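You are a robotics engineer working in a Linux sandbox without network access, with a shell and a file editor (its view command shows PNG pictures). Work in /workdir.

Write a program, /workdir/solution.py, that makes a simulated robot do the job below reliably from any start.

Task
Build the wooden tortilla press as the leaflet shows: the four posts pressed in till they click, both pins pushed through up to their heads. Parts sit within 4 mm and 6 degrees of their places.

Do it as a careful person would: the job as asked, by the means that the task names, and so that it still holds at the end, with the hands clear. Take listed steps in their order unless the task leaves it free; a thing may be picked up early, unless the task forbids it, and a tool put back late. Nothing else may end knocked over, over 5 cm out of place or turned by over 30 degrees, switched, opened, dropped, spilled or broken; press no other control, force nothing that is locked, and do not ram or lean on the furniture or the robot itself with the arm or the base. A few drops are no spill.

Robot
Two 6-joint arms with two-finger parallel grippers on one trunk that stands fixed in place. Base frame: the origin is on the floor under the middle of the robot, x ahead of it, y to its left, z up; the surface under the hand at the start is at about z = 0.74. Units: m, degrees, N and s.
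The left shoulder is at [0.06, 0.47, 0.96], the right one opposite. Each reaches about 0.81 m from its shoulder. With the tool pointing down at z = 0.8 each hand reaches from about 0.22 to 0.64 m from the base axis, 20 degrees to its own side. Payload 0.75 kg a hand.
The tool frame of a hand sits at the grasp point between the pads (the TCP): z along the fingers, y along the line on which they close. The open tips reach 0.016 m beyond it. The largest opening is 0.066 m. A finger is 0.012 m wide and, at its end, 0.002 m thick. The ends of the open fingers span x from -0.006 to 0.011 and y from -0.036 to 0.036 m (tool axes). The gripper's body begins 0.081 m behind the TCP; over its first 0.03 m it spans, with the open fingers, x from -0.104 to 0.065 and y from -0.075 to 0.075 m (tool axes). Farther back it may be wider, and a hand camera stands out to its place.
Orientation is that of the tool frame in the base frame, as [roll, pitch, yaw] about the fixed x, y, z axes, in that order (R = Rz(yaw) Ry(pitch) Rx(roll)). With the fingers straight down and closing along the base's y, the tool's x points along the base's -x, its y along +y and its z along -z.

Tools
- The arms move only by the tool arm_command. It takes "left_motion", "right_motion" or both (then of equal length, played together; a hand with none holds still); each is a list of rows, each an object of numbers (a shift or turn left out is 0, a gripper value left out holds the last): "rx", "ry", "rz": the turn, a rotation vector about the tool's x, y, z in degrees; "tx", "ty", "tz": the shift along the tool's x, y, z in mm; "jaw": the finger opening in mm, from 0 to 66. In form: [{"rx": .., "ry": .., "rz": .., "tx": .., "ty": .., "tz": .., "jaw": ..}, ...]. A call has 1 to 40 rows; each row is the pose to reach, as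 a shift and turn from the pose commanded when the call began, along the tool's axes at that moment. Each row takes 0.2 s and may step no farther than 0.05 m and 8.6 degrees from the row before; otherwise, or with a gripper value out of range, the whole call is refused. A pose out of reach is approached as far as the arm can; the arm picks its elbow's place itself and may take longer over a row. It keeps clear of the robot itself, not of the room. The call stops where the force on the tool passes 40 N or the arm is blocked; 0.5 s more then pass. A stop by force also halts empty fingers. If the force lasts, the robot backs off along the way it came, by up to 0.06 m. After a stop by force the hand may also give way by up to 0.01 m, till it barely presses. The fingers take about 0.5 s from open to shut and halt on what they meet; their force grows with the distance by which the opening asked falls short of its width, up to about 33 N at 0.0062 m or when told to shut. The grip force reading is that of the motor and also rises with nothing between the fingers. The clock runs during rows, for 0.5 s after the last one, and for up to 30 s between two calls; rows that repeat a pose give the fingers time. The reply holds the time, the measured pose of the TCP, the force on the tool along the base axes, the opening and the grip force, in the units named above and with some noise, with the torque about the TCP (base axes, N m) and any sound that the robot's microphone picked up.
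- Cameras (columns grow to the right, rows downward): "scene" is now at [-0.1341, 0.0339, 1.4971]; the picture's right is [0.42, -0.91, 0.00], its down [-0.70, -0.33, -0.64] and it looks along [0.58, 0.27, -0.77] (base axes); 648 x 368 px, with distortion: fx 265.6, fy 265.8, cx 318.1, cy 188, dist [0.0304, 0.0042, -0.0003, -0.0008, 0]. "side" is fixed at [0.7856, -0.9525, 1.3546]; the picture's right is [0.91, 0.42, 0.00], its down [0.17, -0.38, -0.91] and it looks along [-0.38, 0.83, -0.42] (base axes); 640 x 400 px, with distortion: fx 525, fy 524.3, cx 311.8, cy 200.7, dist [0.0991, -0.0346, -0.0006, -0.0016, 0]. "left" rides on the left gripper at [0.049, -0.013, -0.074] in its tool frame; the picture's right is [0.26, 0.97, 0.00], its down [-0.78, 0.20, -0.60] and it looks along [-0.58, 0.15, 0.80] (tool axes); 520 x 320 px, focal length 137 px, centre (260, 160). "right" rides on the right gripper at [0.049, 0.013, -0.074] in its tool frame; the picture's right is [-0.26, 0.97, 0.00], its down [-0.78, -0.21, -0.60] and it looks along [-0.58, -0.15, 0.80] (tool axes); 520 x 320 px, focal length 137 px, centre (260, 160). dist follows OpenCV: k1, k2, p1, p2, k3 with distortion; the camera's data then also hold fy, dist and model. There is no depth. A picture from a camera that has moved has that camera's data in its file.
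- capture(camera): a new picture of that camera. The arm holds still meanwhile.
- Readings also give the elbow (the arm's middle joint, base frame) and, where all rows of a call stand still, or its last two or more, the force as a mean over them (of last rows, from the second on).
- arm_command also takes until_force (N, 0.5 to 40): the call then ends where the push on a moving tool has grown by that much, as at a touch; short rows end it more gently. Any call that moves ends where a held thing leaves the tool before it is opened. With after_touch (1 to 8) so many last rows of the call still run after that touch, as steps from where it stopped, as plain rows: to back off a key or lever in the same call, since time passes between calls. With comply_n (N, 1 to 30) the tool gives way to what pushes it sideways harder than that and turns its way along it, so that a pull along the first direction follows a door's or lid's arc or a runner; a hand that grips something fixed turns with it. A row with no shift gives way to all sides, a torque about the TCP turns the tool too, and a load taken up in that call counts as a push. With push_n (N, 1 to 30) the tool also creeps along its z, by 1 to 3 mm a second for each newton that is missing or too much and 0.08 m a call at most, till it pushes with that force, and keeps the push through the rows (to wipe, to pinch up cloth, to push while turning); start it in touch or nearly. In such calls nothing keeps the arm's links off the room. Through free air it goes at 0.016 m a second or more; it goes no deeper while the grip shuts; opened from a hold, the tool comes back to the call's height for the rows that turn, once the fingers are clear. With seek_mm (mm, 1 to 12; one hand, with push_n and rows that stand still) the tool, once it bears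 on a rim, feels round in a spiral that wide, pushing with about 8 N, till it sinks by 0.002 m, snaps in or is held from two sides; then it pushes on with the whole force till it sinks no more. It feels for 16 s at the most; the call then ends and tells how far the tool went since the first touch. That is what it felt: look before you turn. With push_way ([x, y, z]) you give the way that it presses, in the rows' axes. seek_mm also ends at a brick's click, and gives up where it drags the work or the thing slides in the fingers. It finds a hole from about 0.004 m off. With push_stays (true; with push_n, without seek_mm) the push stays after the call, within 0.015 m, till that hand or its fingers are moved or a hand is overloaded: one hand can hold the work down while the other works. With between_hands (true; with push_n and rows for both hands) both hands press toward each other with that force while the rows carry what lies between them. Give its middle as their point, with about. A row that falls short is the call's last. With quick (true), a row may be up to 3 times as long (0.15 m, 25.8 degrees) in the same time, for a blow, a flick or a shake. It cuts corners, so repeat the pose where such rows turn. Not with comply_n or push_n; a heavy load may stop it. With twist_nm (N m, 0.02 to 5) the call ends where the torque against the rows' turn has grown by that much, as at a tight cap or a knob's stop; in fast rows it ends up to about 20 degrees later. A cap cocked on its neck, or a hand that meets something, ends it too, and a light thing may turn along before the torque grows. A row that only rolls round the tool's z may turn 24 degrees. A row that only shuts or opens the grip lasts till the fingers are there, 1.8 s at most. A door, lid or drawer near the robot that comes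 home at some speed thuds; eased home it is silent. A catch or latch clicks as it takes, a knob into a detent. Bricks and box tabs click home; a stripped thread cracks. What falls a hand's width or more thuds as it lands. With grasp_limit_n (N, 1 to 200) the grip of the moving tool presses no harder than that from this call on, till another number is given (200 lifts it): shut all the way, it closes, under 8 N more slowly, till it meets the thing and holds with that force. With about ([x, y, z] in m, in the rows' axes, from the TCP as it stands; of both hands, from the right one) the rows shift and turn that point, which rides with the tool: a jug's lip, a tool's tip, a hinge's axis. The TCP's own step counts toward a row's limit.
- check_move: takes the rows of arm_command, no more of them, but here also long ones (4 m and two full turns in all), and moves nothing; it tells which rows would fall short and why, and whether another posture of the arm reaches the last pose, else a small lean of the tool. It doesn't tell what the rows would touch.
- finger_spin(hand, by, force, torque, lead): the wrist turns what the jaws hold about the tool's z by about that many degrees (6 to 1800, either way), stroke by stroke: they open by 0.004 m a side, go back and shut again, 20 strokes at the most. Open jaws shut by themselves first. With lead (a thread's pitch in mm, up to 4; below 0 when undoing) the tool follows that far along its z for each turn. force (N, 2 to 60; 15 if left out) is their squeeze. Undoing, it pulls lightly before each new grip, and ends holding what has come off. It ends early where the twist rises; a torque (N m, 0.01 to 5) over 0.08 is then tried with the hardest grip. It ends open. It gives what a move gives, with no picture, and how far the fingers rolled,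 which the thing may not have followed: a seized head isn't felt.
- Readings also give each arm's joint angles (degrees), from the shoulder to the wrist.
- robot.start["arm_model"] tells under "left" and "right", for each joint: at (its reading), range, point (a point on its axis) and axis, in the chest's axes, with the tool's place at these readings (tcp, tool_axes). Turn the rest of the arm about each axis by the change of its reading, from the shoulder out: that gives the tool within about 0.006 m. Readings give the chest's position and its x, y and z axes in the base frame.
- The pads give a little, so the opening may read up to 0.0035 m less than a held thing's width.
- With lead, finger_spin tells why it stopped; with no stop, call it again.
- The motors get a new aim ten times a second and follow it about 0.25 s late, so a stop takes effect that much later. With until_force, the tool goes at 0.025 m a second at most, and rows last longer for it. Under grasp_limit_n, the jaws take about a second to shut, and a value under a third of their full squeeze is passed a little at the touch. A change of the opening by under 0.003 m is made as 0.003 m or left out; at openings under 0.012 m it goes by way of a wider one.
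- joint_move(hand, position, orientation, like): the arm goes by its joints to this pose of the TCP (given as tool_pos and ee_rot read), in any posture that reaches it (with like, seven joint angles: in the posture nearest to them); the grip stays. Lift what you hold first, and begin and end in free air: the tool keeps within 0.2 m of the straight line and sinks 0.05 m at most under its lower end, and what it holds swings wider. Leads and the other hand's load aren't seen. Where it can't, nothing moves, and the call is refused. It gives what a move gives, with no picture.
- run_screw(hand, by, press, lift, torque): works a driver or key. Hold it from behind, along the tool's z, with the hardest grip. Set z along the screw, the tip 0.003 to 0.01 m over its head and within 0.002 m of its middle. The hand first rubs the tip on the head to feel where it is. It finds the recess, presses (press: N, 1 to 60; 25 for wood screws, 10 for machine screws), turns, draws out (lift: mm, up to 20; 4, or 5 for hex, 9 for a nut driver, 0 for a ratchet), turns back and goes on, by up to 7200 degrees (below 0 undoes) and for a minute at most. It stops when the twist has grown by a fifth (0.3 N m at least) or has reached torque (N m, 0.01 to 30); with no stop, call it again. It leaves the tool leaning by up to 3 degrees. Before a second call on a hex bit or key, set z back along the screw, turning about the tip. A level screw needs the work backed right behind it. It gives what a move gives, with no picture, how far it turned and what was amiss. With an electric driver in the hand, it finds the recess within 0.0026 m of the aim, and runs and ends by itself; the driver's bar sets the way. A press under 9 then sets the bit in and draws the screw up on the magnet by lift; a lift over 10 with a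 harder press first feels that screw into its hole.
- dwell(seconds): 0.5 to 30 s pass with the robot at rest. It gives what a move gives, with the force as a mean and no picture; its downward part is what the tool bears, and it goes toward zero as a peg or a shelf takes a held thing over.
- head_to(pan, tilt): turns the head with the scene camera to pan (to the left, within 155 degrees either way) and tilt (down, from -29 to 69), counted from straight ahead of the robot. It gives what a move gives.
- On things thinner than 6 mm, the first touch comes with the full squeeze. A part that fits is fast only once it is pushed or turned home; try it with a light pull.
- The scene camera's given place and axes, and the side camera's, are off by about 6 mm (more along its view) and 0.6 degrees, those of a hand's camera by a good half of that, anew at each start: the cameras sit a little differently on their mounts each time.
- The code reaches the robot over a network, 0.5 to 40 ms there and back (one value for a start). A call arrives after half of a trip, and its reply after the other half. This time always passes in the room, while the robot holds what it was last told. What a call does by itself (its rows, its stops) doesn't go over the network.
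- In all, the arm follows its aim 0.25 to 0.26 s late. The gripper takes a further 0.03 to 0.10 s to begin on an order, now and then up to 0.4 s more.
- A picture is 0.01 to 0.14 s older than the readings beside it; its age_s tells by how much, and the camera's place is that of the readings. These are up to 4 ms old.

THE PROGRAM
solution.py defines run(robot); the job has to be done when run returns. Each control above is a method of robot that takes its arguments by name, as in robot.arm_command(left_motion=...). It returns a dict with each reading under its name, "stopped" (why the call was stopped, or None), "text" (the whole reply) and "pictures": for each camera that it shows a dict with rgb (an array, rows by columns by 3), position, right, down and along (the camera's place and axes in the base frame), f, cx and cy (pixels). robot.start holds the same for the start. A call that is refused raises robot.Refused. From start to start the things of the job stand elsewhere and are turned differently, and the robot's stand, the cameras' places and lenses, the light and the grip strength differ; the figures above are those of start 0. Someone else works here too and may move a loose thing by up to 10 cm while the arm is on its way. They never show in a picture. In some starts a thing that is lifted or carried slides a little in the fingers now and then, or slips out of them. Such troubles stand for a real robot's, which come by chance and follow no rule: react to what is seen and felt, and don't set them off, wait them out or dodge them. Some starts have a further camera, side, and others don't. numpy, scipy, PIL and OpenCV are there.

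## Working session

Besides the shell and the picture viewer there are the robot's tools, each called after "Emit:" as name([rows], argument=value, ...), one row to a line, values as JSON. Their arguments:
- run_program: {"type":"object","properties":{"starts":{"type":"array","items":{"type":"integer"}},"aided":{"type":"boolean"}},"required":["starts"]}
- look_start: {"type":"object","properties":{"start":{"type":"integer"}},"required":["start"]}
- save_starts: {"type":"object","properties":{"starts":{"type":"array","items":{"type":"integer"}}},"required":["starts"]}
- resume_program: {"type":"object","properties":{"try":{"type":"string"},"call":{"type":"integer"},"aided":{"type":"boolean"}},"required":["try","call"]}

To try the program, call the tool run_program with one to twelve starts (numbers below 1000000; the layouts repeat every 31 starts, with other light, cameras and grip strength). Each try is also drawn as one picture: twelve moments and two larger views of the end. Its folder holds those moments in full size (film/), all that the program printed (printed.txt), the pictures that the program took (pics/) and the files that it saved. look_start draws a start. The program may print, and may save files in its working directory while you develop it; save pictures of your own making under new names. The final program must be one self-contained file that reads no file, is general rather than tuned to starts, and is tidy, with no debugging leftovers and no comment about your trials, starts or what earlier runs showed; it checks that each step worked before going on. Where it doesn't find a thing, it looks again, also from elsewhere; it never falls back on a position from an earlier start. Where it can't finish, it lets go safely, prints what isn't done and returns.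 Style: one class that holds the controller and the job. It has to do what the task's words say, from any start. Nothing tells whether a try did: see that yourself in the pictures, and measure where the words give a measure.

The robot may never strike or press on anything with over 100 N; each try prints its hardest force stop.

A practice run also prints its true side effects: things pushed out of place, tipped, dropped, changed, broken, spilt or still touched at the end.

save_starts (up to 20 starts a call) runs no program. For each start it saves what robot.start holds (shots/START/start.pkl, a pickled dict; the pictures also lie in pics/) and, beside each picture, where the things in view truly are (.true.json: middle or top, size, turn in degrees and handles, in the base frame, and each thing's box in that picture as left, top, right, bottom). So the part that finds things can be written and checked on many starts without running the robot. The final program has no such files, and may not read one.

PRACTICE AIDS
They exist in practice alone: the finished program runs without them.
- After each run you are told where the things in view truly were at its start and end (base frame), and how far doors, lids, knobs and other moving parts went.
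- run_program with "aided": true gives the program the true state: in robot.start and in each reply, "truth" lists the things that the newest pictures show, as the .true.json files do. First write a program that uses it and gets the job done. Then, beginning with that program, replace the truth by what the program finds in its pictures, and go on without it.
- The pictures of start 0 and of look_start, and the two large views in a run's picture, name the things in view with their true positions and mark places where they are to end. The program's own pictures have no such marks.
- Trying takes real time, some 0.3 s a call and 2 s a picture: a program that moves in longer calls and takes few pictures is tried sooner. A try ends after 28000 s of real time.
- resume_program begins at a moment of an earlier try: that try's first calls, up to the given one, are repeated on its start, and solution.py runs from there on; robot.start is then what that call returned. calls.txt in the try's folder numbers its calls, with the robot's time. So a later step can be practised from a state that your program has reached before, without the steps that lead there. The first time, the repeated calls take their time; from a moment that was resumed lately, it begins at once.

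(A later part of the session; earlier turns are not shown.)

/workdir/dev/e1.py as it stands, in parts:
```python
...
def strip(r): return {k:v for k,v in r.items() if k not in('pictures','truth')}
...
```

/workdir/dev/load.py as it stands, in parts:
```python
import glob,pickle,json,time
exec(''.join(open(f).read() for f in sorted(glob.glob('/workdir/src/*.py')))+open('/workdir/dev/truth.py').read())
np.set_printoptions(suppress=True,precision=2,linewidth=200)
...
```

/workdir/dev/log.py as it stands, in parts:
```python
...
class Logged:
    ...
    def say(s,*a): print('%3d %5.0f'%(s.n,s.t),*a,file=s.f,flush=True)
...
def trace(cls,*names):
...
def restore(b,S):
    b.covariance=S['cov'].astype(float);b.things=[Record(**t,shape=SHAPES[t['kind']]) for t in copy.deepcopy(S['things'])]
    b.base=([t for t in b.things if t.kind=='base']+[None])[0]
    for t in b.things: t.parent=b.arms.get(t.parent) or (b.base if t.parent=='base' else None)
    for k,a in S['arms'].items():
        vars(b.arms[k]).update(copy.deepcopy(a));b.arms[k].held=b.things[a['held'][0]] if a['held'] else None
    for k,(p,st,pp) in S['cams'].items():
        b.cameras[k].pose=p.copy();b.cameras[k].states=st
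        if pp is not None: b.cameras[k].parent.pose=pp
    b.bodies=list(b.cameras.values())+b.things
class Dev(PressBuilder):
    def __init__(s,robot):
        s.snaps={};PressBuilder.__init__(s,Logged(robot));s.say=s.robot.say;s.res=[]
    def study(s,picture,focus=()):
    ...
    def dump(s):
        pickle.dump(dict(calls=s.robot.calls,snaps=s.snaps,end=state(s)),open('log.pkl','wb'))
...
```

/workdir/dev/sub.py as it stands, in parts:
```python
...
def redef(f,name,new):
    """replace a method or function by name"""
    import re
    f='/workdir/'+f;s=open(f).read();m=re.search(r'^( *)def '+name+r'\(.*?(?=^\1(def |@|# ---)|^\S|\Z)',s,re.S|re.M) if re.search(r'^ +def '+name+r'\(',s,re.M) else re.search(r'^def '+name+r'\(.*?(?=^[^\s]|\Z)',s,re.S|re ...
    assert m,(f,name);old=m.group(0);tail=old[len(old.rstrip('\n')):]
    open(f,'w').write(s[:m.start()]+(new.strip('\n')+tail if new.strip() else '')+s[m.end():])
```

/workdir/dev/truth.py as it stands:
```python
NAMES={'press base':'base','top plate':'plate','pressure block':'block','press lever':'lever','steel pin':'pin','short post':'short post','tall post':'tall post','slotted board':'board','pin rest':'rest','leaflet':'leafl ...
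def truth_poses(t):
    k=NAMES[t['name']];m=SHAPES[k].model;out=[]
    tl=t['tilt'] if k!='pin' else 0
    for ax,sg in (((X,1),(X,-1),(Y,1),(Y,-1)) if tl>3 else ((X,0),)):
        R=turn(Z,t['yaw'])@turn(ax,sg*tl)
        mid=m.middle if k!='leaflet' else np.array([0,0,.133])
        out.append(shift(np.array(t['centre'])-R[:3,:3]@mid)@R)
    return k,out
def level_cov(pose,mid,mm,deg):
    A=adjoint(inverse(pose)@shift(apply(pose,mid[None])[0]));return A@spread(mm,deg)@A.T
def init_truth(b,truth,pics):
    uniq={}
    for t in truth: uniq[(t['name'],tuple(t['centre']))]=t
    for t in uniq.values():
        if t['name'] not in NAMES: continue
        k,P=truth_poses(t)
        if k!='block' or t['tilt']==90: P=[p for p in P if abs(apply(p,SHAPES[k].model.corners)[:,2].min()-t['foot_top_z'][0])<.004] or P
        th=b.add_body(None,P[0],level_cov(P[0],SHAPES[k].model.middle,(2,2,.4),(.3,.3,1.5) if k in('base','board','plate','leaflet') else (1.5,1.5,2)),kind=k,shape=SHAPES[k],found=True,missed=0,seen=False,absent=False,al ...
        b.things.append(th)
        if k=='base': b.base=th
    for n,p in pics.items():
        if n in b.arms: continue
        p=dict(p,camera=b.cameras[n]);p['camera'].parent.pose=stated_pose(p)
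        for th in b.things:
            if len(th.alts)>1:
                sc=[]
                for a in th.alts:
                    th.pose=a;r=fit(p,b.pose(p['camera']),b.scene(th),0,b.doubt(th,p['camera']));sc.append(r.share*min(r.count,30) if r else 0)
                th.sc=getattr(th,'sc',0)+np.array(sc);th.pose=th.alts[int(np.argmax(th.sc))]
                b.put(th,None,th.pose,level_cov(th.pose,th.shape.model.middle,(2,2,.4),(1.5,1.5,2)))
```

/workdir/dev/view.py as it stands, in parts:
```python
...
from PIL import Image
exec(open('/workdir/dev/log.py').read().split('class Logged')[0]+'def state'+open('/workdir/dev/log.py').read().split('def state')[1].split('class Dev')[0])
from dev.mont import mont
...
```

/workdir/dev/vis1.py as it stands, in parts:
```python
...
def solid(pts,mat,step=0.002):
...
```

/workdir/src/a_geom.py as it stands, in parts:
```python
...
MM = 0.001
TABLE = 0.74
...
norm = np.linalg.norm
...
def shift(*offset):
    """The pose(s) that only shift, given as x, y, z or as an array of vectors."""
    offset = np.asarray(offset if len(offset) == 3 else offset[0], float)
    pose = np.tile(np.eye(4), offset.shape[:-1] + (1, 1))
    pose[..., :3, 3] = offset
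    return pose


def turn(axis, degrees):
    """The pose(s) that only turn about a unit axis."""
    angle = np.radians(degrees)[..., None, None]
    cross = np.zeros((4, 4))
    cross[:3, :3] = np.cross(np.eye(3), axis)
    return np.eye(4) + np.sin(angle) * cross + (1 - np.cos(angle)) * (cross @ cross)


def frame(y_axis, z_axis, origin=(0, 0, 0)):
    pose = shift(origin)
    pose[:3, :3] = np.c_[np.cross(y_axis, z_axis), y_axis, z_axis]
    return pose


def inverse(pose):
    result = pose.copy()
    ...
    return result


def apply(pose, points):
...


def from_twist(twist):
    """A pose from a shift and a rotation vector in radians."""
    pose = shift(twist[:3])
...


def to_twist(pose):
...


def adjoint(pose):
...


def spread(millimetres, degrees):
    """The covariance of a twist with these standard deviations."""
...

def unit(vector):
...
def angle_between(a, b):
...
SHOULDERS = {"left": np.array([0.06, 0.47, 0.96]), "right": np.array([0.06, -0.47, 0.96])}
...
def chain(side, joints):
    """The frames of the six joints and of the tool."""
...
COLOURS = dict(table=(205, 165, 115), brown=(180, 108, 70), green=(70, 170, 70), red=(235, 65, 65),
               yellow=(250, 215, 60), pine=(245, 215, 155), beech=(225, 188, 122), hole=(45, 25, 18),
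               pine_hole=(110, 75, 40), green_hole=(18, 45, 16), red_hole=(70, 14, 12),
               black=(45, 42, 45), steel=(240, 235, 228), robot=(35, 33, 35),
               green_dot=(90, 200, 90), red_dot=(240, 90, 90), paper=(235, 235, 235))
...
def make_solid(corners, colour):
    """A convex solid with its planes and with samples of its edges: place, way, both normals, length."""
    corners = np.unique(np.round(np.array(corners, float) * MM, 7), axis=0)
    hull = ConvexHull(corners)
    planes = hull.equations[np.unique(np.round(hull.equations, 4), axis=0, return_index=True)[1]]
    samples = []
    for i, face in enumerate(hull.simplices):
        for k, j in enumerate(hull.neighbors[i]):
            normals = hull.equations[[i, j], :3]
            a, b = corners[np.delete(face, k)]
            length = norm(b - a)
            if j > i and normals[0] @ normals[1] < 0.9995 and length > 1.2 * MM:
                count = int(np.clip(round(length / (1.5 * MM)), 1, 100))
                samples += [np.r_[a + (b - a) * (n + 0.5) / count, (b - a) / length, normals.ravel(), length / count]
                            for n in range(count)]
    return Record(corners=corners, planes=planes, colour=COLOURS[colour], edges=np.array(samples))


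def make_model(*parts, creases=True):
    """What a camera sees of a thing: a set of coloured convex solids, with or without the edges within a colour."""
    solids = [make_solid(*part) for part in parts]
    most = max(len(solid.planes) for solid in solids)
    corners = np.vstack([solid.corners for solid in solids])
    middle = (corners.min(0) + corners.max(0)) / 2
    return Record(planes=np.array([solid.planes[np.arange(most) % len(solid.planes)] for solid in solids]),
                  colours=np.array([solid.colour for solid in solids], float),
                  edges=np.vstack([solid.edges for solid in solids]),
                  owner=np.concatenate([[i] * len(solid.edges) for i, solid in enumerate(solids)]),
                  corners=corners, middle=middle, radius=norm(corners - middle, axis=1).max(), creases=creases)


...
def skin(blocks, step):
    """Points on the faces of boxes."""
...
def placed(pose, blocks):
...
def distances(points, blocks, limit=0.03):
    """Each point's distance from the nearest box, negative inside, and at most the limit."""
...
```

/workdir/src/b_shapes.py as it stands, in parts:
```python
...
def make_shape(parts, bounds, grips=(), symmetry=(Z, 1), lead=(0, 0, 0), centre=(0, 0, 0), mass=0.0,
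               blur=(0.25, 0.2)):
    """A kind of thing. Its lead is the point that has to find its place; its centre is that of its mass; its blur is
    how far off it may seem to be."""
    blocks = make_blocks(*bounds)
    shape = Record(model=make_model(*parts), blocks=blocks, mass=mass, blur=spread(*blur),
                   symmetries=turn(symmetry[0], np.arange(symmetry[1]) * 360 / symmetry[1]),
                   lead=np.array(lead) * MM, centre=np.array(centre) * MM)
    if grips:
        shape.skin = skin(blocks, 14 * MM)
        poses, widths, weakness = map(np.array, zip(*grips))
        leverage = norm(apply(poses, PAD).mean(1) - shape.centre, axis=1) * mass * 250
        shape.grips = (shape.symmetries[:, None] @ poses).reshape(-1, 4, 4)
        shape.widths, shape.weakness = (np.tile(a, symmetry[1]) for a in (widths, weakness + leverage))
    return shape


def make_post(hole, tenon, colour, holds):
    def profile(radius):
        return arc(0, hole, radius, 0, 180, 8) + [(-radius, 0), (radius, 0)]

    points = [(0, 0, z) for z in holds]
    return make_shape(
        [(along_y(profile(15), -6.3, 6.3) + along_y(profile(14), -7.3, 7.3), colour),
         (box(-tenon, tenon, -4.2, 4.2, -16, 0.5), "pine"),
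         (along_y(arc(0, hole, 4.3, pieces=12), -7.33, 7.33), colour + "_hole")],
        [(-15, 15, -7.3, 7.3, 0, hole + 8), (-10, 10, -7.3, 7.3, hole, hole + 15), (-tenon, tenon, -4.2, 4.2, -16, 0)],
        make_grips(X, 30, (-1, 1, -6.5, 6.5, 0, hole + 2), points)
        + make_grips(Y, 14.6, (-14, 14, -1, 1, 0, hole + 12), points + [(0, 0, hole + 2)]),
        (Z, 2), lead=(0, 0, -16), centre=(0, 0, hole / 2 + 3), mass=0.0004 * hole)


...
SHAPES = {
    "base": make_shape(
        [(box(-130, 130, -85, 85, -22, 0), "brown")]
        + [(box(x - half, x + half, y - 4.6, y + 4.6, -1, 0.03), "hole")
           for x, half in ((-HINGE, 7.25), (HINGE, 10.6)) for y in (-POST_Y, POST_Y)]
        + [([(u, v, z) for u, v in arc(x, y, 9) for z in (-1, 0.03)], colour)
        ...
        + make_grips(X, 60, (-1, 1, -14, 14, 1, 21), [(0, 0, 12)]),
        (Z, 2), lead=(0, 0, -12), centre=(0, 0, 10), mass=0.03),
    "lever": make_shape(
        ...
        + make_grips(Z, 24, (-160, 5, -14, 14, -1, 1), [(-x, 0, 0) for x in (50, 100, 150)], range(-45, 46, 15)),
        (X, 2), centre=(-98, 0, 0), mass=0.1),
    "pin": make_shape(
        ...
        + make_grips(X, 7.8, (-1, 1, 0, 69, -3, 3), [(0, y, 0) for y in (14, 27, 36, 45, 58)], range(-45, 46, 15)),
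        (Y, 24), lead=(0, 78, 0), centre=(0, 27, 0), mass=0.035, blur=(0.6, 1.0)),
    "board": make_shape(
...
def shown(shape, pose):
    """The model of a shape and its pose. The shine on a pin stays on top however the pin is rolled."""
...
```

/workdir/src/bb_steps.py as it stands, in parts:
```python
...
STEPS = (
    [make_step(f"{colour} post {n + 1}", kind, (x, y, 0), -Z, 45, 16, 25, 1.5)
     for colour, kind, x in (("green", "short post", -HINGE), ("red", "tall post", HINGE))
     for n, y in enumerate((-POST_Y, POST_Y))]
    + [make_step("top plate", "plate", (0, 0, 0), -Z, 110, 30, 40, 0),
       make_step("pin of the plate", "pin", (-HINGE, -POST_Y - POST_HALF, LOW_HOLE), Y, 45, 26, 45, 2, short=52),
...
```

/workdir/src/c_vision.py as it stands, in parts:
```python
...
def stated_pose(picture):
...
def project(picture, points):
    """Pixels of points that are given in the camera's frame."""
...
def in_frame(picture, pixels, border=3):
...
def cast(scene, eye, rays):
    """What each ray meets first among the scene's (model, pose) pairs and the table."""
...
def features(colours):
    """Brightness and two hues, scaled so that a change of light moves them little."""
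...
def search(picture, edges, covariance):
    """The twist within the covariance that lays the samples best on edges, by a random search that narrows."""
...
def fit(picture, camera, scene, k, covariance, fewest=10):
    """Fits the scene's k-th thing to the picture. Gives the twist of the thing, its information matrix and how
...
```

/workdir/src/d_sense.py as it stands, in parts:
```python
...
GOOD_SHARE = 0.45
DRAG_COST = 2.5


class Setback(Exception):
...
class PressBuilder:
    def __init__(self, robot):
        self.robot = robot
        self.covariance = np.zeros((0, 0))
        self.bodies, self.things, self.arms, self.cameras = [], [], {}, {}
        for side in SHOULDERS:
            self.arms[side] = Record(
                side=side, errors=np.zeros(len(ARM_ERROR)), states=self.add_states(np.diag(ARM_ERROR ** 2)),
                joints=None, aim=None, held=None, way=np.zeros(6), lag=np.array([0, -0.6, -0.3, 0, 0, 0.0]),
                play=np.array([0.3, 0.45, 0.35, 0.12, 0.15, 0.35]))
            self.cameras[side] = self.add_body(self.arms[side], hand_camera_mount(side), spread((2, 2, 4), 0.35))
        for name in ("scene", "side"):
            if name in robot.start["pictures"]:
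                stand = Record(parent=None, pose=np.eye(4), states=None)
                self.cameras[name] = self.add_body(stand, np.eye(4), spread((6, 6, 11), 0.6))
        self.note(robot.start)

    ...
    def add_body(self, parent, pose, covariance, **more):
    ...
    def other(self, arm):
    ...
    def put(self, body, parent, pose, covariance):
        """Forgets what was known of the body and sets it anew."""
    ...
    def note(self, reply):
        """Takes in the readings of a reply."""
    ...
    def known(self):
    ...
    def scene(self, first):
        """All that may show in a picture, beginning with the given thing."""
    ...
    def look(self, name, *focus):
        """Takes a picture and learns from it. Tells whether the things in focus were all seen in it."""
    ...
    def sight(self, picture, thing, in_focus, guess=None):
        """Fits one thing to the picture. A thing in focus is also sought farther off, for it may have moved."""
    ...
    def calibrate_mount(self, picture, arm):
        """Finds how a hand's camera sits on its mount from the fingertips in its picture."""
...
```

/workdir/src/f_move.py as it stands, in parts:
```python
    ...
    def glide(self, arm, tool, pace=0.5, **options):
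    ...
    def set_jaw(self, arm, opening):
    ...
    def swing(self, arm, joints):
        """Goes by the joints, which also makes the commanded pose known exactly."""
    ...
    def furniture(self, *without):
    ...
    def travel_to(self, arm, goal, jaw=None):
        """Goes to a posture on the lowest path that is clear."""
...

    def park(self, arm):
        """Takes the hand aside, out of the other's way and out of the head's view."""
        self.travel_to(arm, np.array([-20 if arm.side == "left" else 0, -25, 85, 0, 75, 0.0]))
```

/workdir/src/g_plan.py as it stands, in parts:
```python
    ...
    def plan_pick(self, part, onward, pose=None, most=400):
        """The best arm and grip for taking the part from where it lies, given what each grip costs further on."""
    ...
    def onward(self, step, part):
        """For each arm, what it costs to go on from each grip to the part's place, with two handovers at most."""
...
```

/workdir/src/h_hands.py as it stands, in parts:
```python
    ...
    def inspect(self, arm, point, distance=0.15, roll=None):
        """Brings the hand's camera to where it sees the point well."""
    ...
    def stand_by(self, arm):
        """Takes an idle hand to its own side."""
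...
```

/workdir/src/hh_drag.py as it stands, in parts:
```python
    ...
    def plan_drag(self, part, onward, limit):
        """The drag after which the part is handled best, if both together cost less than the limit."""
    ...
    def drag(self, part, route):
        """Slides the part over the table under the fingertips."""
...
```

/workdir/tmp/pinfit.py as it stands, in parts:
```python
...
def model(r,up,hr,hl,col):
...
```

```bash
cd /workdir && ./py - <<'E'
from dev.sub import *
sub('src/b_shapes.py','''    return Record(corners=corners, planes=planes, colour=COLOURS[colour], edges=np.array(samples))''',
'''    return Record(corners=corners, planes=planes, colour=COLOURS[colour], edges=np.array(samples),
                  faces=corners[hull.simplices], normals=hull.equations[:, :3])''')
sub('src/b_shapes.py','''                  corners=corners, middle=middle, radius=norm(corners - middle, axis=1).max(), creases=creases)
''','''                  corners=corners, middle=middle, radius=norm(corners - middle, axis=1).max(), creases=creases,
                  solids=solids)


def surface(model, count=400):
    """Points spread over the outside of a model, with their normals, their solids and the area of each."""
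    faces, normals = (np.vstack([getattr(solid, name) for solid in model.solids]) for name in ("faces", "normals"))
    owners = np.concatenate([[i] * len(solid.faces) for i, solid in enumerate(model.solids)])
    areas = np.cumsum(norm(np.cross(faces[:, 1] - faces[:, 0], faces[:, 2] - faces[:, 0]), axis=1) / 2)
    index = np.searchsorted(areas, (np.arange(count) + 0.5) / count * areas[-1])
    points = np.einsum("nk,nkc->nc", np.random.default_rng(0).dirichlet(np.ones(3), count), faces[index])
    beyond = model.planes[..., :3] @ (points + 1e-5 * normals[index]).T + model.planes[..., 3:]
    outside = (beyond.max(1) > 0).all(0)
    return Record(points=points[outside], normals=normals[index][outside], solids=owners[index][outside],
                  area=areas[-1] / count)
''')
sub('src/b_shapes.py','''               blur=(0.25, 0.2)):
    """A kind of thing. Its lead is the point that has to find its place; its centre is that of its mass; its blur is
    how far off it may seem to be."""''','''               blur=(0.25, 0.2), lies=((X, 0),)):
    """A kind of thing. Its lead is the point that has to find its place; its centre is that of its mass; its blur is
    how far off it may seem to be; it lies turned in one of the given ways."""''')
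sub('src/b_shapes.py','''    if grips:
        shape.skin = skin(blocks, 14 * MM)
''','''    shape.surface, shape.skin = surface(shape.model), skin(blocks, 14 * MM if grips else 40 * MM)
    shape.lies = np.array([turn(*way) @ shift(-shape.model.middle) for way in lies])
    shape.lies[:, 2, 3] -= apply(shape.lies, shape.model.corners)[..., 2].min(1)
    if grips:
''')
sub('src/b_shapes.py','mass=0.0004 * hole)','mass=0.0004 * hole, lies=((X, 90), (Y, 90), (X, 0)))')
sub('src/b_shapes.py','centre=(0, 0, 10), mass=0.03)','centre=(0, 0, 10), mass=0.03,\n        lies=((X, 0), (X, 90), (X, 180), (X, 49), (X, 20), (Y, 20), (Y, 38), (Y, 90)))')
sub('src/b_shapes.py','centre=(-98, 0, 0), mass=0.1)','centre=(-98, 0, 0), mass=0.1, lies=((X, 0), (X, 90)))')
sub('src/b_shapes.py','blur=(0.6, 1.0))','blur=(0.6, 1.0), lies=((X, 0), (X, -4)))')
E
cat > src/cc_detect.py <<'E'


def pixel_rays(picture):
    """The way that each pixel looks, in the camera's frame."""
    height, width = picture["rgb"].shape[:2]
    pixels = np.stack(np.meshgrid(np.arange(width), np.arange(height)), -1).reshape(-1, 1, 2) + 0.5
    matrix = np.array([[picture["f"], 0, picture["cx"]], [0, picture.get("fy", picture["f"]), picture["cy"]], [0, 0, 1]])
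    flat = cv2.undistortPoints(pixels, matrix, np.array(picture.get("dist", [0.0] * 5)))[:, 0]
    return unit(np.c_[flat, np.ones(len(flat))])


def evened(picture, table):
    """The features of all pixels, with the light evened out by those that should show the table."""
    rgb, wanted = picture["rgb"].astype(np.float32) + 1, np.array(COLOURS["table"], np.float32)
    table = table.reshape(rgb.shape[:2])
    usual = np.median(rgb[table] if table.sum() > 300 else rgb.reshape(-1, 3), 0)
    miss = (features(rgb * wanted / usual) - features(wanted)) / [0.12, 0.06, 0.06]
    weight = (table * np.exp(-0.5 * (miss ** 2).sum(2)) + 1e-3)[..., None]
    sums = np.dstack([np.where(weight > 2e-3, rgb, usual) * weight, weight]).astype(np.float32)
    sums = cv2.GaussianBlur(sums, (0, 0), 22)
    return features(rgb * wanted * sums[..., 3:] / sums[..., :3]).reshape(-1, 3).astype(np.float32)


def likelihood(seen, colour, upward):
    """How likely the features are on a face of this colour: in plain light, in glare or in shade."""
    colour, total = np.array(colour, float), 0.05
    for share, looks, scatter in ((0.65 if upward else 0.1, colour * 1.04, (0.04, 0.02, 0.02)),
                                  (0.25 if upward else 0.1, np.minimum(colour + 35, 260), (0.06, 0.04, 0.04)),
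                                  (0.1 if upward else 0.8, colour * [0.5, 0.42, 0.3], (0.11, 0.06, 0.05))):
        middle = features(looks)
        scatter = scatter + np.array([0, 0.13, 0.13]) * max(0.1, norm(middle[1:]) - 0.15) + 1.5 / (looks.mean() + 15)
        miss = (seen - middle.astype(np.float32)) / scatter.astype(np.float32)
        total = total + np.float32(share / 15.75 / scatter.prod()) * np.exp(-0.5 * np.einsum("nc,nc->n", miss, miss))
    return total


def read_view(picture, camera, scene):
    """What is left to explain in a picture: for each pixel its ray, how far off the scene lies there, and how likely
    its colour is for that."""
    rays = pixel_rays(picture) @ camera[:3, :3].T
    hit = cast(scene, camera[:3, 3], rays)
    x, y, _ = (camera[:3, 3] + rays * hit.depth[:, None]).T
    table = (hit.thing < 0) & (x > 0.2) & (x < 0.8) & (y > -0.33) & (y < 0.75)
    seen, usual = evened(picture, table), np.zeros(len(rays), np.float32)
    codes = (hit.colour @ [2 ** 17, 2 ** 9, 2] + (hit.normal[:, 2] > 0.3)).astype(int)
    for code, first in zip(*np.unique(codes, return_index=True)):
        usual[codes == code] = likelihood(seen[codes == code], hit.colour[first], code % 2)
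    beyond = (hit.thing < 0) & ~table
    usual[beyond] += likelihood(seen[beyond], COLOURS["brown"], True)
    return Record(picture=picture, camera=camera, rays=rays, depth=hit.depth, seen=seen, usual=usual + 0.5)


def evidence(view, model):
    """For each solid, its sides and its top, how much each pixel speaks for it."""
    maps = {(colour, upward): np.log(likelihood(view.seen, colour, upward) / view.usual).clip(-3, 3)
            for colour in set(map(tuple, model.colours)) for upward in (False, True)}
    return np.array([[maps[tuple(colour), upward] for upward in (False, True)] for colour in model.colours])


def rough_score(view, shape, maps, poses, thin=1):
    """How well each pose of the shape explains the picture, by points on its surface."""
    samples, relative = shape.surface, (inverse(view.camera) @ poses).astype(np.float32)
    points = apply(relative, samples.points[::thin].astype(np.float32))
    points[..., 2] = np.maximum(points[..., 2], 0.02)
    facing = -np.einsum("hnc,hnc->hn", points, samples.normals[::thin] @ np.swapaxes(relative[:, :3, :3], 1, 2))
    pixels = project(view.picture, points) + 0.5
    index = np.where(in_frame(view.picture, pixels, 0), pixels.astype(int) @ [1, view.picture["rgb"].shape[1]], -1)
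    shows = (facing > 0) & (index >= 0) & (norm(points, axis=2) < view.depth[index] + 0.005)
    upward = (poses[:, 2, :3] @ samples.normals[::thin].T > 0.3).astype(int)
    area = facing / points[..., 2] ** 3 * samples.area * thin * view.picture["f"] ** 2
    return (maps[samples.solids[::thin], upward, index] * area * shows).sum(1)


def exact_score(view, model, maps, pose):
    """How well the model explains the picture, pixel by pixel."""
    middle = apply(pose, model.middle[None])[0] - view.camera[:3, 3]
    near = np.flatnonzero(middle @ middle - np.maximum(view.rays @ middle, 0) ** 2 < model.radius ** 2)
    hit = cast([(model, pose)], view.camera[:3, 3], view.rays[near])
    shows = (hit.thing == 0) & (hit.depth < view.depth[near] + 0.005)
    return maps[hit.solid, (hit.normal[:, 2] > 0.3).astype(int), near][shows].sum()


def suggest(view, shape, maps, level, allowed, count):
    """The likeliest poses in which the shape lies about, unlike each other. The function level gives the height of
    what lies under places, and allowed tells where it may be."""
    random, eye = np.random.default_rng(0), view.camera[:3, 3]

    def lying(ways, places):
        return shift(np.c_[places[:, :2], level(places)]) @ turn(Z, places[:, 2]) @ shape.lies[ways]

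    spots = eye + view.rays * (view.depth - 0.02)[:, None]
    chance = cv2.blur(maps[0].max(0).reshape(view.picture["rgb"].shape[:2]), (3, 3)).ravel().clip(0) ** 3
    chance *= allowed(spots, shape.model.radius) * (spots[:, 2] < TABLE + 0.05 + shape.model.radius)
    if not chance.any():
        return []
    seeds = random.choice(len(chance), 5000, p=chance / chance.sum(dtype=float))
    ways, places = random.integers(len(shape.lies), size=len(seeds)), np.c_[spots[seeds, :2], random.random(len(seeds)) * 360]
    own = random.choice(shape.surface.points[shape.surface.solids == 0], len(seeds))
    own = apply(lying(ways, places), own[:, None])[:, 0]
    places[:, :2] += (eye + view.rays[seeds] * ((own[:, 2] - eye[2]) / np.minimum(view.rays[seeds, 2], -0.01))[:, None] - own)[:, :2]
    size = shape.model.radius
    for thin, keep, scale in ((4, 120, 0.25), (3, 60, 0.15), (2, 40, 0.08), (1, 30, 0.04), (1, count, 0)):
        score = rough_score(view, shape, maps, lying(ways, places), thin)
        score[~allowed(places, 0)] = 0
        kept, free = [], score > 0
        while free.any() and len(kept) < keep:
            kept.append(np.argmax(score * free))
            apart = places - places[kept[-1]]
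            free &= (ways != ways[kept[-1]]) | (norm(apart[:, :2], axis=1) > size / 2) | (np.cos(np.radians(apart[:, 2])) < 0.85)
        if not kept or not scale:
            return list(lying(ways[kept], places[kept])) if kept else []
        noise = random.normal(size=(len(kept), 25, 3)) * np.linspace(0, scale, 25)[:, None] * [size, size, 70]
        ways, places = np.repeat(ways[kept], 25), (places[kept][:, None] + noise).reshape(-1, 3)
E
cat > src/e_find.py <<'E'

    # ------------------------------------------------------------ finding

    def level(self, thing):
        """A function that gives the height of what the thing would lie on at some places."""
        holders = [each for each in self.known() if each is not thing and each.kind in thing.shape.holders]

        def height(places):
            result = np.full(len(places), TABLE)
            for holder in holders:
                own, half = placed(self.pose(holder), holder.shape.blocks)[0]
                above = (np.abs((places[:, :2] - own[:2, 3]) @ own[:2, :2]) < half[:2]).all(1)
                result[above] = np.maximum(result[above], own[2, 3] + half[2] + 0.01 * (holder.kind == "rest"))
            return result

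        return height

    def detect(self, picture, thing, near=None, radius=0.15):
        """Seeks the thing anew in a picture, anywhere on the table or near a point. Tells whether it was found."""
        shape, camera = thing.shape, self.pose(picture["camera"])
        others = self.scene(thing)[1:]
        view = read_view(picture, camera, others)
        maps, blocks = evidence(view, shape.model), self.furniture(thing)

        def allowed(places, margin):
            inside = (np.abs(places[:, :2] - [0.52, 0.2]) < np.array([0.33, 0.67]) + margin).all(1)
            return inside if near is None else inside & (norm(places[:, :2] - near[:2], axis=1) < radius + margin)

        options, close = [], picture["camera"].parent in self.arms.values()
        for pose in suggest(view, shape, maps, self.level(thing), allowed, 8):
            self.put(thing, None, pose, np.zeros((6, 6)))
            doubt = self.freedom(thing, 2 + 30 * shape.model.radius, 5, (2, 8) if close and shape.mass < 0.2 else (1, 1))
            result = fit(picture, camera, [shown(shape, pose)] + others, 0, doubt + self.doubt(thing, picture["camera"]) / 4, 6)
            if result:
                pose = pose @ from_twist(result.twist)
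                colour = exact_score(view, shown(shape, pose)[0], maps, pose)
                sunk = distances(apply(pose, shape.skin), blocks).min() < -0.012
                options.append(Record(pose=pose, result=result, doubt=doubt, colour=colour, sunk=sunk,
                                      score=colour * result.share))
        self.options = options
        options = [each for each in options if not each.sunk and each.colour > 20 and each.result.share > GOOD_SHARE]
        thing.found = bool(options)
        if options:
            best = max(options, key=lambda each: each.score)
            self.put(thing, None, best.pose, best.doubt)
            thing.missed = 0
            self.sight(picture, thing, False)
        return thing.found
E
./py - <<'E'
from dev.sub import *
redef('src/d_sense.py','freedom','''
    def freedom(self, thing, millimetres=7, degrees=8, otherwise=(0.3, 0.5)):
        """The covariance of a slide, between the fingers for a held thing and else level, and of what else it does."""
        if hasattr(thing.parent, "joints"):
            axes = inverse(thing.pose) @ shift(0, 0, 0.006) @ turn(X, 90)
        else:
            axes = inverse(self.pose(thing)) @ shift(apply(self.pose(thing), thing.shape.model.middle[None])[0])
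        slide = spread((millimetres, millimetres, otherwise[0]), (otherwise[1], otherwise[1], degrees))
        return adjoint(axes) @ slide @ adjoint(axes).T
''')
sub('src/b_shapes.py','''    shape.surface, shape.skin =''','''    shape.holders = ("base", "board", "plate", "rest") if 0 < mass < 0.2 else ()
    shape.surface, shape.skin =''')
sub('src/d_sense.py','''        for name in ("scene", "side"):
            if name in robot.start["pictures"]:
                stand = Record(parent=None, pose=np.eye(4), states=None)
                self.cameras[name] = self.add_body(stand, np.eye(4), spread((6, 6, 11), 0.6))
''','''        head = Record(parent=None, pose=np.eye(4), states=None)
        self.cameras["scene"] = self.add_body(head, np.eye(4), spread((6, 6, 11), 0.6))
        for kind in INVENTORY:
            self.things.append(self.add_body(None, np.eye(4), spread(1, 1), kind=kind, shape=SHAPES[kind], found=False,
                                             sure=False, seen=False, absent=False, missed=0, step=None))
        self.base = self.things[INVENTORY.index("base")]
''')
sub('src/d_sense.py','DRAG_COST = 2.5','''DRAG_COST = 2.5
INVENTORY = ("leaflet", "base", "plate", "board", "tall post", "tall post", "short post", "short post", "block",
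             "rest", "lever", "pin", "pin")''')
sub('dev/truth.py','''    uniq={}''','''    uniq={};used=[]''')
sub('dev/truth.py','''        th=b.add_body(None,P[0],level_cov(P[0],SHAPES[k].model.middle,(2,2,.4),(.3,.3,1.5) if k in('base','board','plate','leaflet') else (1.5,1.5,2)),kind=k,shape=SHAPES[k],found=True,missed=0,seen=False,absent=False,alts=P,done=False)
        b.things.append(th)
        if k=='base': b.base=th''','''        th=[x for x in b.things if x.kind==k and not x.found][0];th.found=True;th.alts=P;th.done=False
        b.put(th,None,P[0],level_cov(P[0],SHAPES[k].model.middle,(2,2,.4),(.3,.3,1.5) if k in('base','board','plate','leaflet') else (1.5,1.5,2)))''')
sub('dev/truth.py','if n in b.arms: continue',"if n!='scene': continue")
sub('dev/truth.py','for th in b.things:\n','for th in b.known():\n')
sub('dev/log.py',"    for k,(p,st,pp) in S['cams'].items():\n","    for k,(p,st,pp) in S['cams'].items():\n        if k=='side': continue\n")
E
cat >> dev/truth.py <<'E'
def truth_error(b,th,truth,pose=None):
    """(mm, deg) from the nearest true thing of its kind, symmetry allowed"""
    P=b.pose(th) if pose is None else pose;best=(999,999);mid=th.shape.model.middle[None] if th.kind!='leaflet' else np.array([[0,0,.133]])
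    for t in truth:
        if NAMES.get(t['name'])!=th.kind: continue
        d=norm(apply(P,mid)[0]-t['centre'])*1e3
        a=min(np.degrees(norm(to_twist(inverse(Q@S)@P)[3:])) for Q in truth_poses(t)[1] for S in (th.shape.symmetries if th.kind!='rest' else turn(Z,np.array([0,180]))))
        if d+a<sum(best): best=(d,a)
    return best
E
cat > dev/det1.py <<'E'
import sys
from dev.load import *
for s in map(int,sys.argv[1:]):
    st=pickle.load(open(f'/workdir/shots/{s}/start.pkl','rb'));tr=[x for f in glob.glob(f'/workdir/shots/{s}/pics/*.true.json') for x in json.load(open(f))['things']]
    b=PressBuilder(Record(start=st));p=dict(st['pictures']['scene'],camera=b.cameras['scene']);p['camera'].parent.pose=stated_pose(p);t0=time.time();o='%2d'%s
    for th in b.things:
        ok=b.detect(p,th);e=truth_error(b,th,tr)
        o+=' %s:'%th.kind[:2]+('-' if not ok else 'ok' if e[0]<15 and e[1]<12 else 'BAD(%.0f,%.0f)'%e)
    print(o,'%.0fs'%(time.time()-t0),flush=True)
E
./py dev/det1.py 0 1 2 3 > tmp/d0.txt 2>&1 & ./py dev/det1.py 4 5 6 7 > tmp/d1.txt 2>&1; wait; cat tmp/d0.txt tmp/d1.txt
```

```text
 0 0s
 1 0s
 2 0s
 3 0s
 4 0s
 5 0s
 6 0s
 7 0sTraceback (most recent call last):
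  File "<stdin>", line 2, in <module>
  File "/workdir/dev/sub.py", line 2, in sub
    f='/workdir/'+f;s=open(f).read();assert s.count(a)>=1,(f,a);open(f,'w').write(s.replace(a,b) if n==0 else s.replace(a,b,n))
                                            ^^^^^^^^^^^^^
AssertionError: ('/workdir/src/b_shapes.py', '    return Record(corners=corners, planes=planes, colour=COLOURS[colour], edges=np.array(samples))')
Traceback (most recent call last):
  File "<stdin>", line 12, in <module>
  File "/workdir/dev/sub.py", line 2, in sub
    f='/workdir/'+f;s=open(f).read();assert s.count(a)>=1,(f,a);open(f,'w').write(s.replace(a,b) if n==0 else s.replace(a,b,n))
                                            ^^^^^^^^^^^^^
AssertionError: ('/workdir/src/b_shapes.py', '    shape.surface, shape.skin =')
```

```bash
cd /workdir && cat > dev/sub.py <<'E'
import re,glob
def _files(f): return [('/workdir/'+f)] if f else sorted(glob.glob('/workdir/src/*.py'))
def sub(a,b,f=None,all=False):
    fs=[x for x in _files(f) if a in open(x).read()];assert len(fs)==1 or (all and fs),(a,fs)
    for x in fs:
        s=open(x).read();assert all or s.count(a)==1,('multi',a);open(x,'w').write(s.replace(a,b))
def redef(name,new,f=None):
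    """replace a method or function by name"""
    fs=[x for x in _files(f) if re.search(r'^(    )?def '+name+r'\(',open(x).read(),re.M)];assert len(fs)==1,(name,fs)
    s=open(fs[0]).read()
    m=re.search(r'^    def '+name+r'\(.*?(?=^    (def |@|# ---)|^\S|\Z)',s,re.S|re.M) or re.search(r'^def '+name+r'\(.*?(?=^[^\s]|\Z)',s,re.S|re.M)
    old=m.group(0);tail=old[len(old.rstrip('\n')):]
    open(fs[0],'w').write(s[:m.start()]+(new.strip('\n')+tail if new.strip() else '')+s[m.end():])
E
./py - <<'E'
from dev.sub import *
sub('''    return Record(corners=corners, planes=planes, colour=COLOURS[colour], edges=np.array(samples))''',
'''    return Record(corners=corners, planes=planes, colour=COLOURS[colour], edges=np.array(samples),
                  faces=corners[hull.simplices], normals=hull.equations[:, :3])''')
sub('''                  corners=corners, middle=middle, radius=norm(corners - middle, axis=1).max(), creases=creases)
''','''                  corners=corners, middle=middle, radius=norm(corners - middle, axis=1).max(), creases=creases,
                  solids=solids)


def surface(model, count=400):
    """Points spread over the outside of a model, with their normals, their solids and the area of each."""
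    faces, normals = (np.vstack([getattr(solid, name) for solid in model.solids]) for name in ("faces", "normals"))
    owners = np.concatenate([[i] * len(solid.faces) for i, solid in enumerate(model.solids)])
    areas = np.cumsum(norm(np.cross(faces[:, 1] - faces[:, 0], faces[:, 2] - faces[:, 0]), axis=1) / 2)
    index = np.searchsorted(areas, (np.arange(count) + 0.5) / count * areas[-1])
    points = np.einsum("nk,nkc->nc", np.random.default_rng(0).dirichlet(np.ones(3), count), faces[index])
    beyond = model.planes[..., :3] @ (points + 1e-5 * normals[index]).T + model.planes[..., 3:]
    outside = (beyond.max(1) > 0).all(0)
    return Record(points=points[outside], normals=normals[index][outside], solids=owners[index][outside],
                  area=areas[-1] / count)
''')
sub('''               blur=(0.25, 0.2)):
    """A kind of thing. Its lead is the point that has to find its place; its centre is that of its mass; its blur is
    how far off it may seem to be."""''','''               blur=(0.25, 0.2), lies=((X, 0),)):
    """A kind of thing. Its lead is the point that has to find its place; its centre is that of its mass; its blur is
    how far off it may seem to be; it lies turned in one of the given ways."""''')
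sub('''    if grips:
        shape.skin = skin(blocks, 14 * MM)
''','''    shape.holders = ("base", "board", "plate", "rest") if 0 < mass < 0.2 else ()
    shape.surface, shape.skin = surface(shape.model), skin(blocks, 14 * MM if grips else 40 * MM)
    shape.lies = np.array([turn(*way) @ shift(-shape.model.middle) for way in lies])
    shape.lies[:, 2, 3] -= apply(shape.lies, shape.model.corners)[..., 2].min(1)
    if grips:
''')
sub('mass=0.0004 * hole)','mass=0.0004 * hole, lies=((X, 90), (Y, 90), (X, 0)))')
sub('centre=(0, 0, 10), mass=0.03)','centre=(0, 0, 10), mass=0.03,\n        lies=((X, 0), (X, 90), (X, 180), (X, 49), (X, 20), (Y, 20), (Y, 38), (Y, 90)))')
sub('centre=(-98, 0, 0), mass=0.1)','centre=(-98, 0, 0), mass=0.1, lies=((X, 0), (X, 90)))')
sub('blur=(0.6, 1.0))','blur=(0.6, 1.0), lies=((X, 0), (X, -4)))')
sub('''        for name in ("scene", "side"):
            if name in robot.start["pictures"]:
                stand = Record(parent=None, pose=np.eye(4), states=None)
                self.cameras[name] = self.add_body(stand, np.eye(4), spread((6, 6, 11), 0.6))
''','''        head = Record(parent=None, pose=np.eye(4), states=None)
        self.cameras["scene"] = self.add_body(head, np.eye(4), spread((6, 6, 11), 0.6))
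        for kind in INVENTORY:
            self.things.append(self.add_body(None, np.eye(4), spread(1, 1), kind=kind, shape=SHAPES[kind], found=False,
                                             sure=False, seen=False, absent=False, missed=0, step=None))
        self.base = self.things[INVENTORY.index("base")]
''')
sub('DRAG_COST = 2.5','''DRAG_COST = 2.5
INVENTORY = ("leaflet", "base", "plate", "board", "tall post", "tall post", "short post", "short post", "block",
             "rest", "lever", "pin", "pin")''')
T='dev/truth.py'
sub('''        th=b.add_body(None,P[0],level_cov(P[0],SHAPES[k].model.middle,(2,2,.4),(.3,.3,1.5) if k in('base','board','plate','leaflet') else (1.5,1.5,2)),kind=k,shape=SHAPES[k],found=True,missed=0,seen=False,absent=False,alts=P,done=False)
        b.things.append(th)
        if k=='base': b.base=th''','''        th=[x for x in b.things if x.kind==k and not x.found][0];th.found=True;th.alts=P;th.done=False
        b.put(th,None,P[0],level_cov(P[0],SHAPES[k].model.middle,(2,2,.4),(.3,.3,1.5) if k in('base','board','plate','leaflet') else (1.5,1.5,2)))''',T)
sub('if n in b.arms: continue',"if n!='scene': continue",T)
sub('for th in b.things:\n','for th in b.known():\n',T)
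sub("    for k,(p,st,pp) in S['cams'].items():\n","    for k,(p,st,pp) in S['cams'].items():\n        if k=='side': continue\n",'dev/log.py')
E
./py dev/det1.py 0 1 2 3 > tmp/d0.txt 2>&1 & ./py dev/det1.py 4 5 6 7 > tmp/d1.txt 2>&1; wait; cat tmp/d0.txt tmp/d1.txt
```

```text
 0 le:BAD(999,999) ba:ok pl:BAD(16,2) bo:ok ta:ok ta:ok sh:ok sh:ok bl:- re:BAD(440,19) le:- pi:BAD(18,4) pi:- 10s
 1 le:- ba:ok pl:ok bo:ok ta:ok ta:ok sh:ok sh:ok bl:BAD(23,180) re:BAD(655,0) le:BAD(60,180) pi:- pi:- 10s
 2 le:ok ba:ok pl:ok bo:ok ta:ok ta:ok sh:ok sh:ok bl:BAD(5,180) re:BAD(1055,44) le:BAD(409,168) pi:BAD(63,97) pi:- 11s
 3 le:BAD(30,1) ba:BAD(21,2) pl:BAD(24,2) bo:BAD(23,2) ta:BAD(25,2) ta:BAD(23,1) sh:BAD(26,3) sh:BAD(26,4) bl:BAD(25,180) re:- le:BAD(28,1) pi:- pi:- 11s
 4 le:BAD(89,170) ba:ok pl:BAD(18,1) bo:ok ta:ok ta:- sh:ok sh:ok bl:- re:- le:BAD(55,178) pi:- pi:- 9s
 5 le:BAD(999,999) ba:BAD(31,1) pl:BAD(30,1) bo:BAD(33,2) ta:BAD(35,1) ta:BAD(33,1) sh:BAD(37,3) sh:BAD(30,2) bl:BAD(35,0) re:- le:BAD(30,1) pi:- pi:- 10s
 6 le:BAD(999,999) ba:ok pl:ok bo:ok ta:ok ta:ok sh:ok sh:- bl:BAD(10,180) re:- le:- pi:- pi:- 11s
 7 le:BAD(15,1) ba:ok pl:ok bo:ok ta:ok ta:ok sh:ok sh:- bl:BAD(14,20) re:- le:BAD(20,1) pi:- pi:- 10s
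```

```bash
cd /workdir && ./py - <<'E'
from dev.sub import *
redef('park','''
    def park(self, arm):
        """Takes the hand aside, out of the other's way and out of the head's view."""
        if np.abs(arm.joints - PARKED[arm.side]).max() > 5:
            self.travel_to(arm, PARKED[arm.side])
''')
sub('DRAG_COST = 2.5','''DRAG_COST = 2.5
PARKED = {"left": np.array([30, -28, 95, 0, 85, 0.0]), "right": np.array([-10, -28, 95, 0, 85, 0.0])}''')
sub("s.snaps={};","s.snaps={};s.dets={};",'dev/log.py')
sub("for t in b.things: t.parent=b.arms.get(t.parent) or (b.base if t.parent=='base' else None)","for t in b.things: t.parent=b.arms.get(t.parent) or ([x for x in b.things if x.kind==t.parent]+[None])[0]",'dev/log.py')
E
./py - <<'E'
from dev.load import *
for s in PARKED: print([f[:3,3] for f in chain(s,PARKED[s])][2::2], chain(s,PARKED[s])[-1][:3,2])
E
cat > dev/e5.py <<'E'

trace(PressBuilder,'drag','press_on')
def _glide(s,arm,tool,pace=.5,**o):
    r=PressBuilder.glide(s,arm,tool,pace,**o)
    if o.get('push') is not None: s.say('   glide push',o['push'],'miss',(s.pose(arm)-tool)[:3,3]*1e3,'F',arm.force)
    return r
Dev.glide=_glide
def mid(b,t): return apply(b.pose(t),t.shape.model.middle[None])[0]
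def tru(b,p):
    ts=[t for t in b.robot.truth if NAMES.get(t['name'])==p.kind];t=min(ts,key=lambda t:norm(mid(b,p)-t['centre'])) if ts else None
    return t
def run(robot):
    b=Dev(robot);st=robot.start
    try:
        init_truth(b,st['truth'],st['pictures'])
        for side,arm in b.arms.items():
            b.calibrate_mount(dict(st['pictures'][side],camera=b.cameras[side]),arm);b.swing(arm,PARKED[side])
        b.note(b.robot.head_to(pan=14,tilt=50));b.look('scene')
        for t in b.robot.truth:
            if t['name'] in NAMES and not any(x.kind==NAMES[t['name']] and x.found for x in b.things): init_truth(b,[t],{})
        for side,arm in b.arms.items():
            s=1 if side=='left' else -1
            for p,roll in(((.38,.25*s+.1*(s<0),.75),0),((.5,.1*s,.75),60*s),((.45,.45*s+.25*(s<0),.75),-60*s)):
                b.inspect(arm,np.array(p),.18,roll);b.look(side)
            b.park(arm)
        n=0
        for step in STEPS:
            for k in range(3):
                ps=[p for p in b.things if p.kind==step.kind and not p.done and p.found]
                if step.kind in('plate','pin','lever'): p=ps[0];break
                on=b.onward(step,ps[0]);pl,p=min([(b.plan_pick(p,on),p) for p in ps],key=lambda x:x[0].cost);c=min(pl.cost,30);d=None
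                for q in ps:
                    e=b.plan_drag(q,on,d.cost if d else c)
                    if e: d,dq=e,q
                if not d: break
                a=d.touch.arm;b.stand_by(b.other(a));b.inspect(a,mid(b,dq),.08);b.look(a.side,dq);t0=tru(b,dq)
                b.say('DRAG',dq.kind,a.side,'by',d.first*1e3,'tilt %.0f'%angle_between(d.touch.turn[:3,2],-Z),'xz %.1f'%d.touch.turn[2,0],'true',t0 and (t0['centre'],t0['yaw'],t0['tilt']))
                try: b.drag(dq,d)
                except Setback as e: b.say('SETBACK',e);b.glide(a,shift(0,0,.04)@b.pose(a))
                b.set_jaw(a,.066);b.inspect(a,mid(b,dq),.08);ok=b.look(a.side,dq);t1=tru(b,dq)
                if t0 and t1: b.say('RESULT',dq.kind,'asked',d.first[:2]*1e3,'got',(np.array(t1['centre'])-t0['centre'])*1e3,'yaw',t1['yaw']-t0['yaw'],'tilt',t1['tilt'],'seen',ok,'err',truth_error(b,dq,b.robot.truth))
                b.dump();n+=1
                if not ok: break
            p.done=True
        for a in b.arms.values(): b.park(a)
        b.look('scene')
        for p in b.things:
            if p.found and p.kind in('block','pin','lever','plate'):
                a=min(b.arms.values(),key=lambda a:norm(mid(b,p)-SHOULDERS[a.side]));b.stand_by(b.other(a));b.inspect(a,mid(b,p),.08 if p.kind in('pin','block') else .14);b.look(a.side,p)
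    except Exception: b.say(traceback.format_exc())
    b.dump()
E
./mk dev/truth.py dev/log.py dev/e5.py
```

```text
[array([-0.02,  0.43,  1.25]), array([0.22, 0.56, 1.37]), array([0.3 , 0.61, 1.19])] [ 0.41  0.23 -0.88]
[array([-0.03, -0.45,  1.25]), array([ 0.25, -0.5 ,  1.37]), array([ 0.34, -0.52,  1.19])] [ 0.46 -0.08 -0.88]
```

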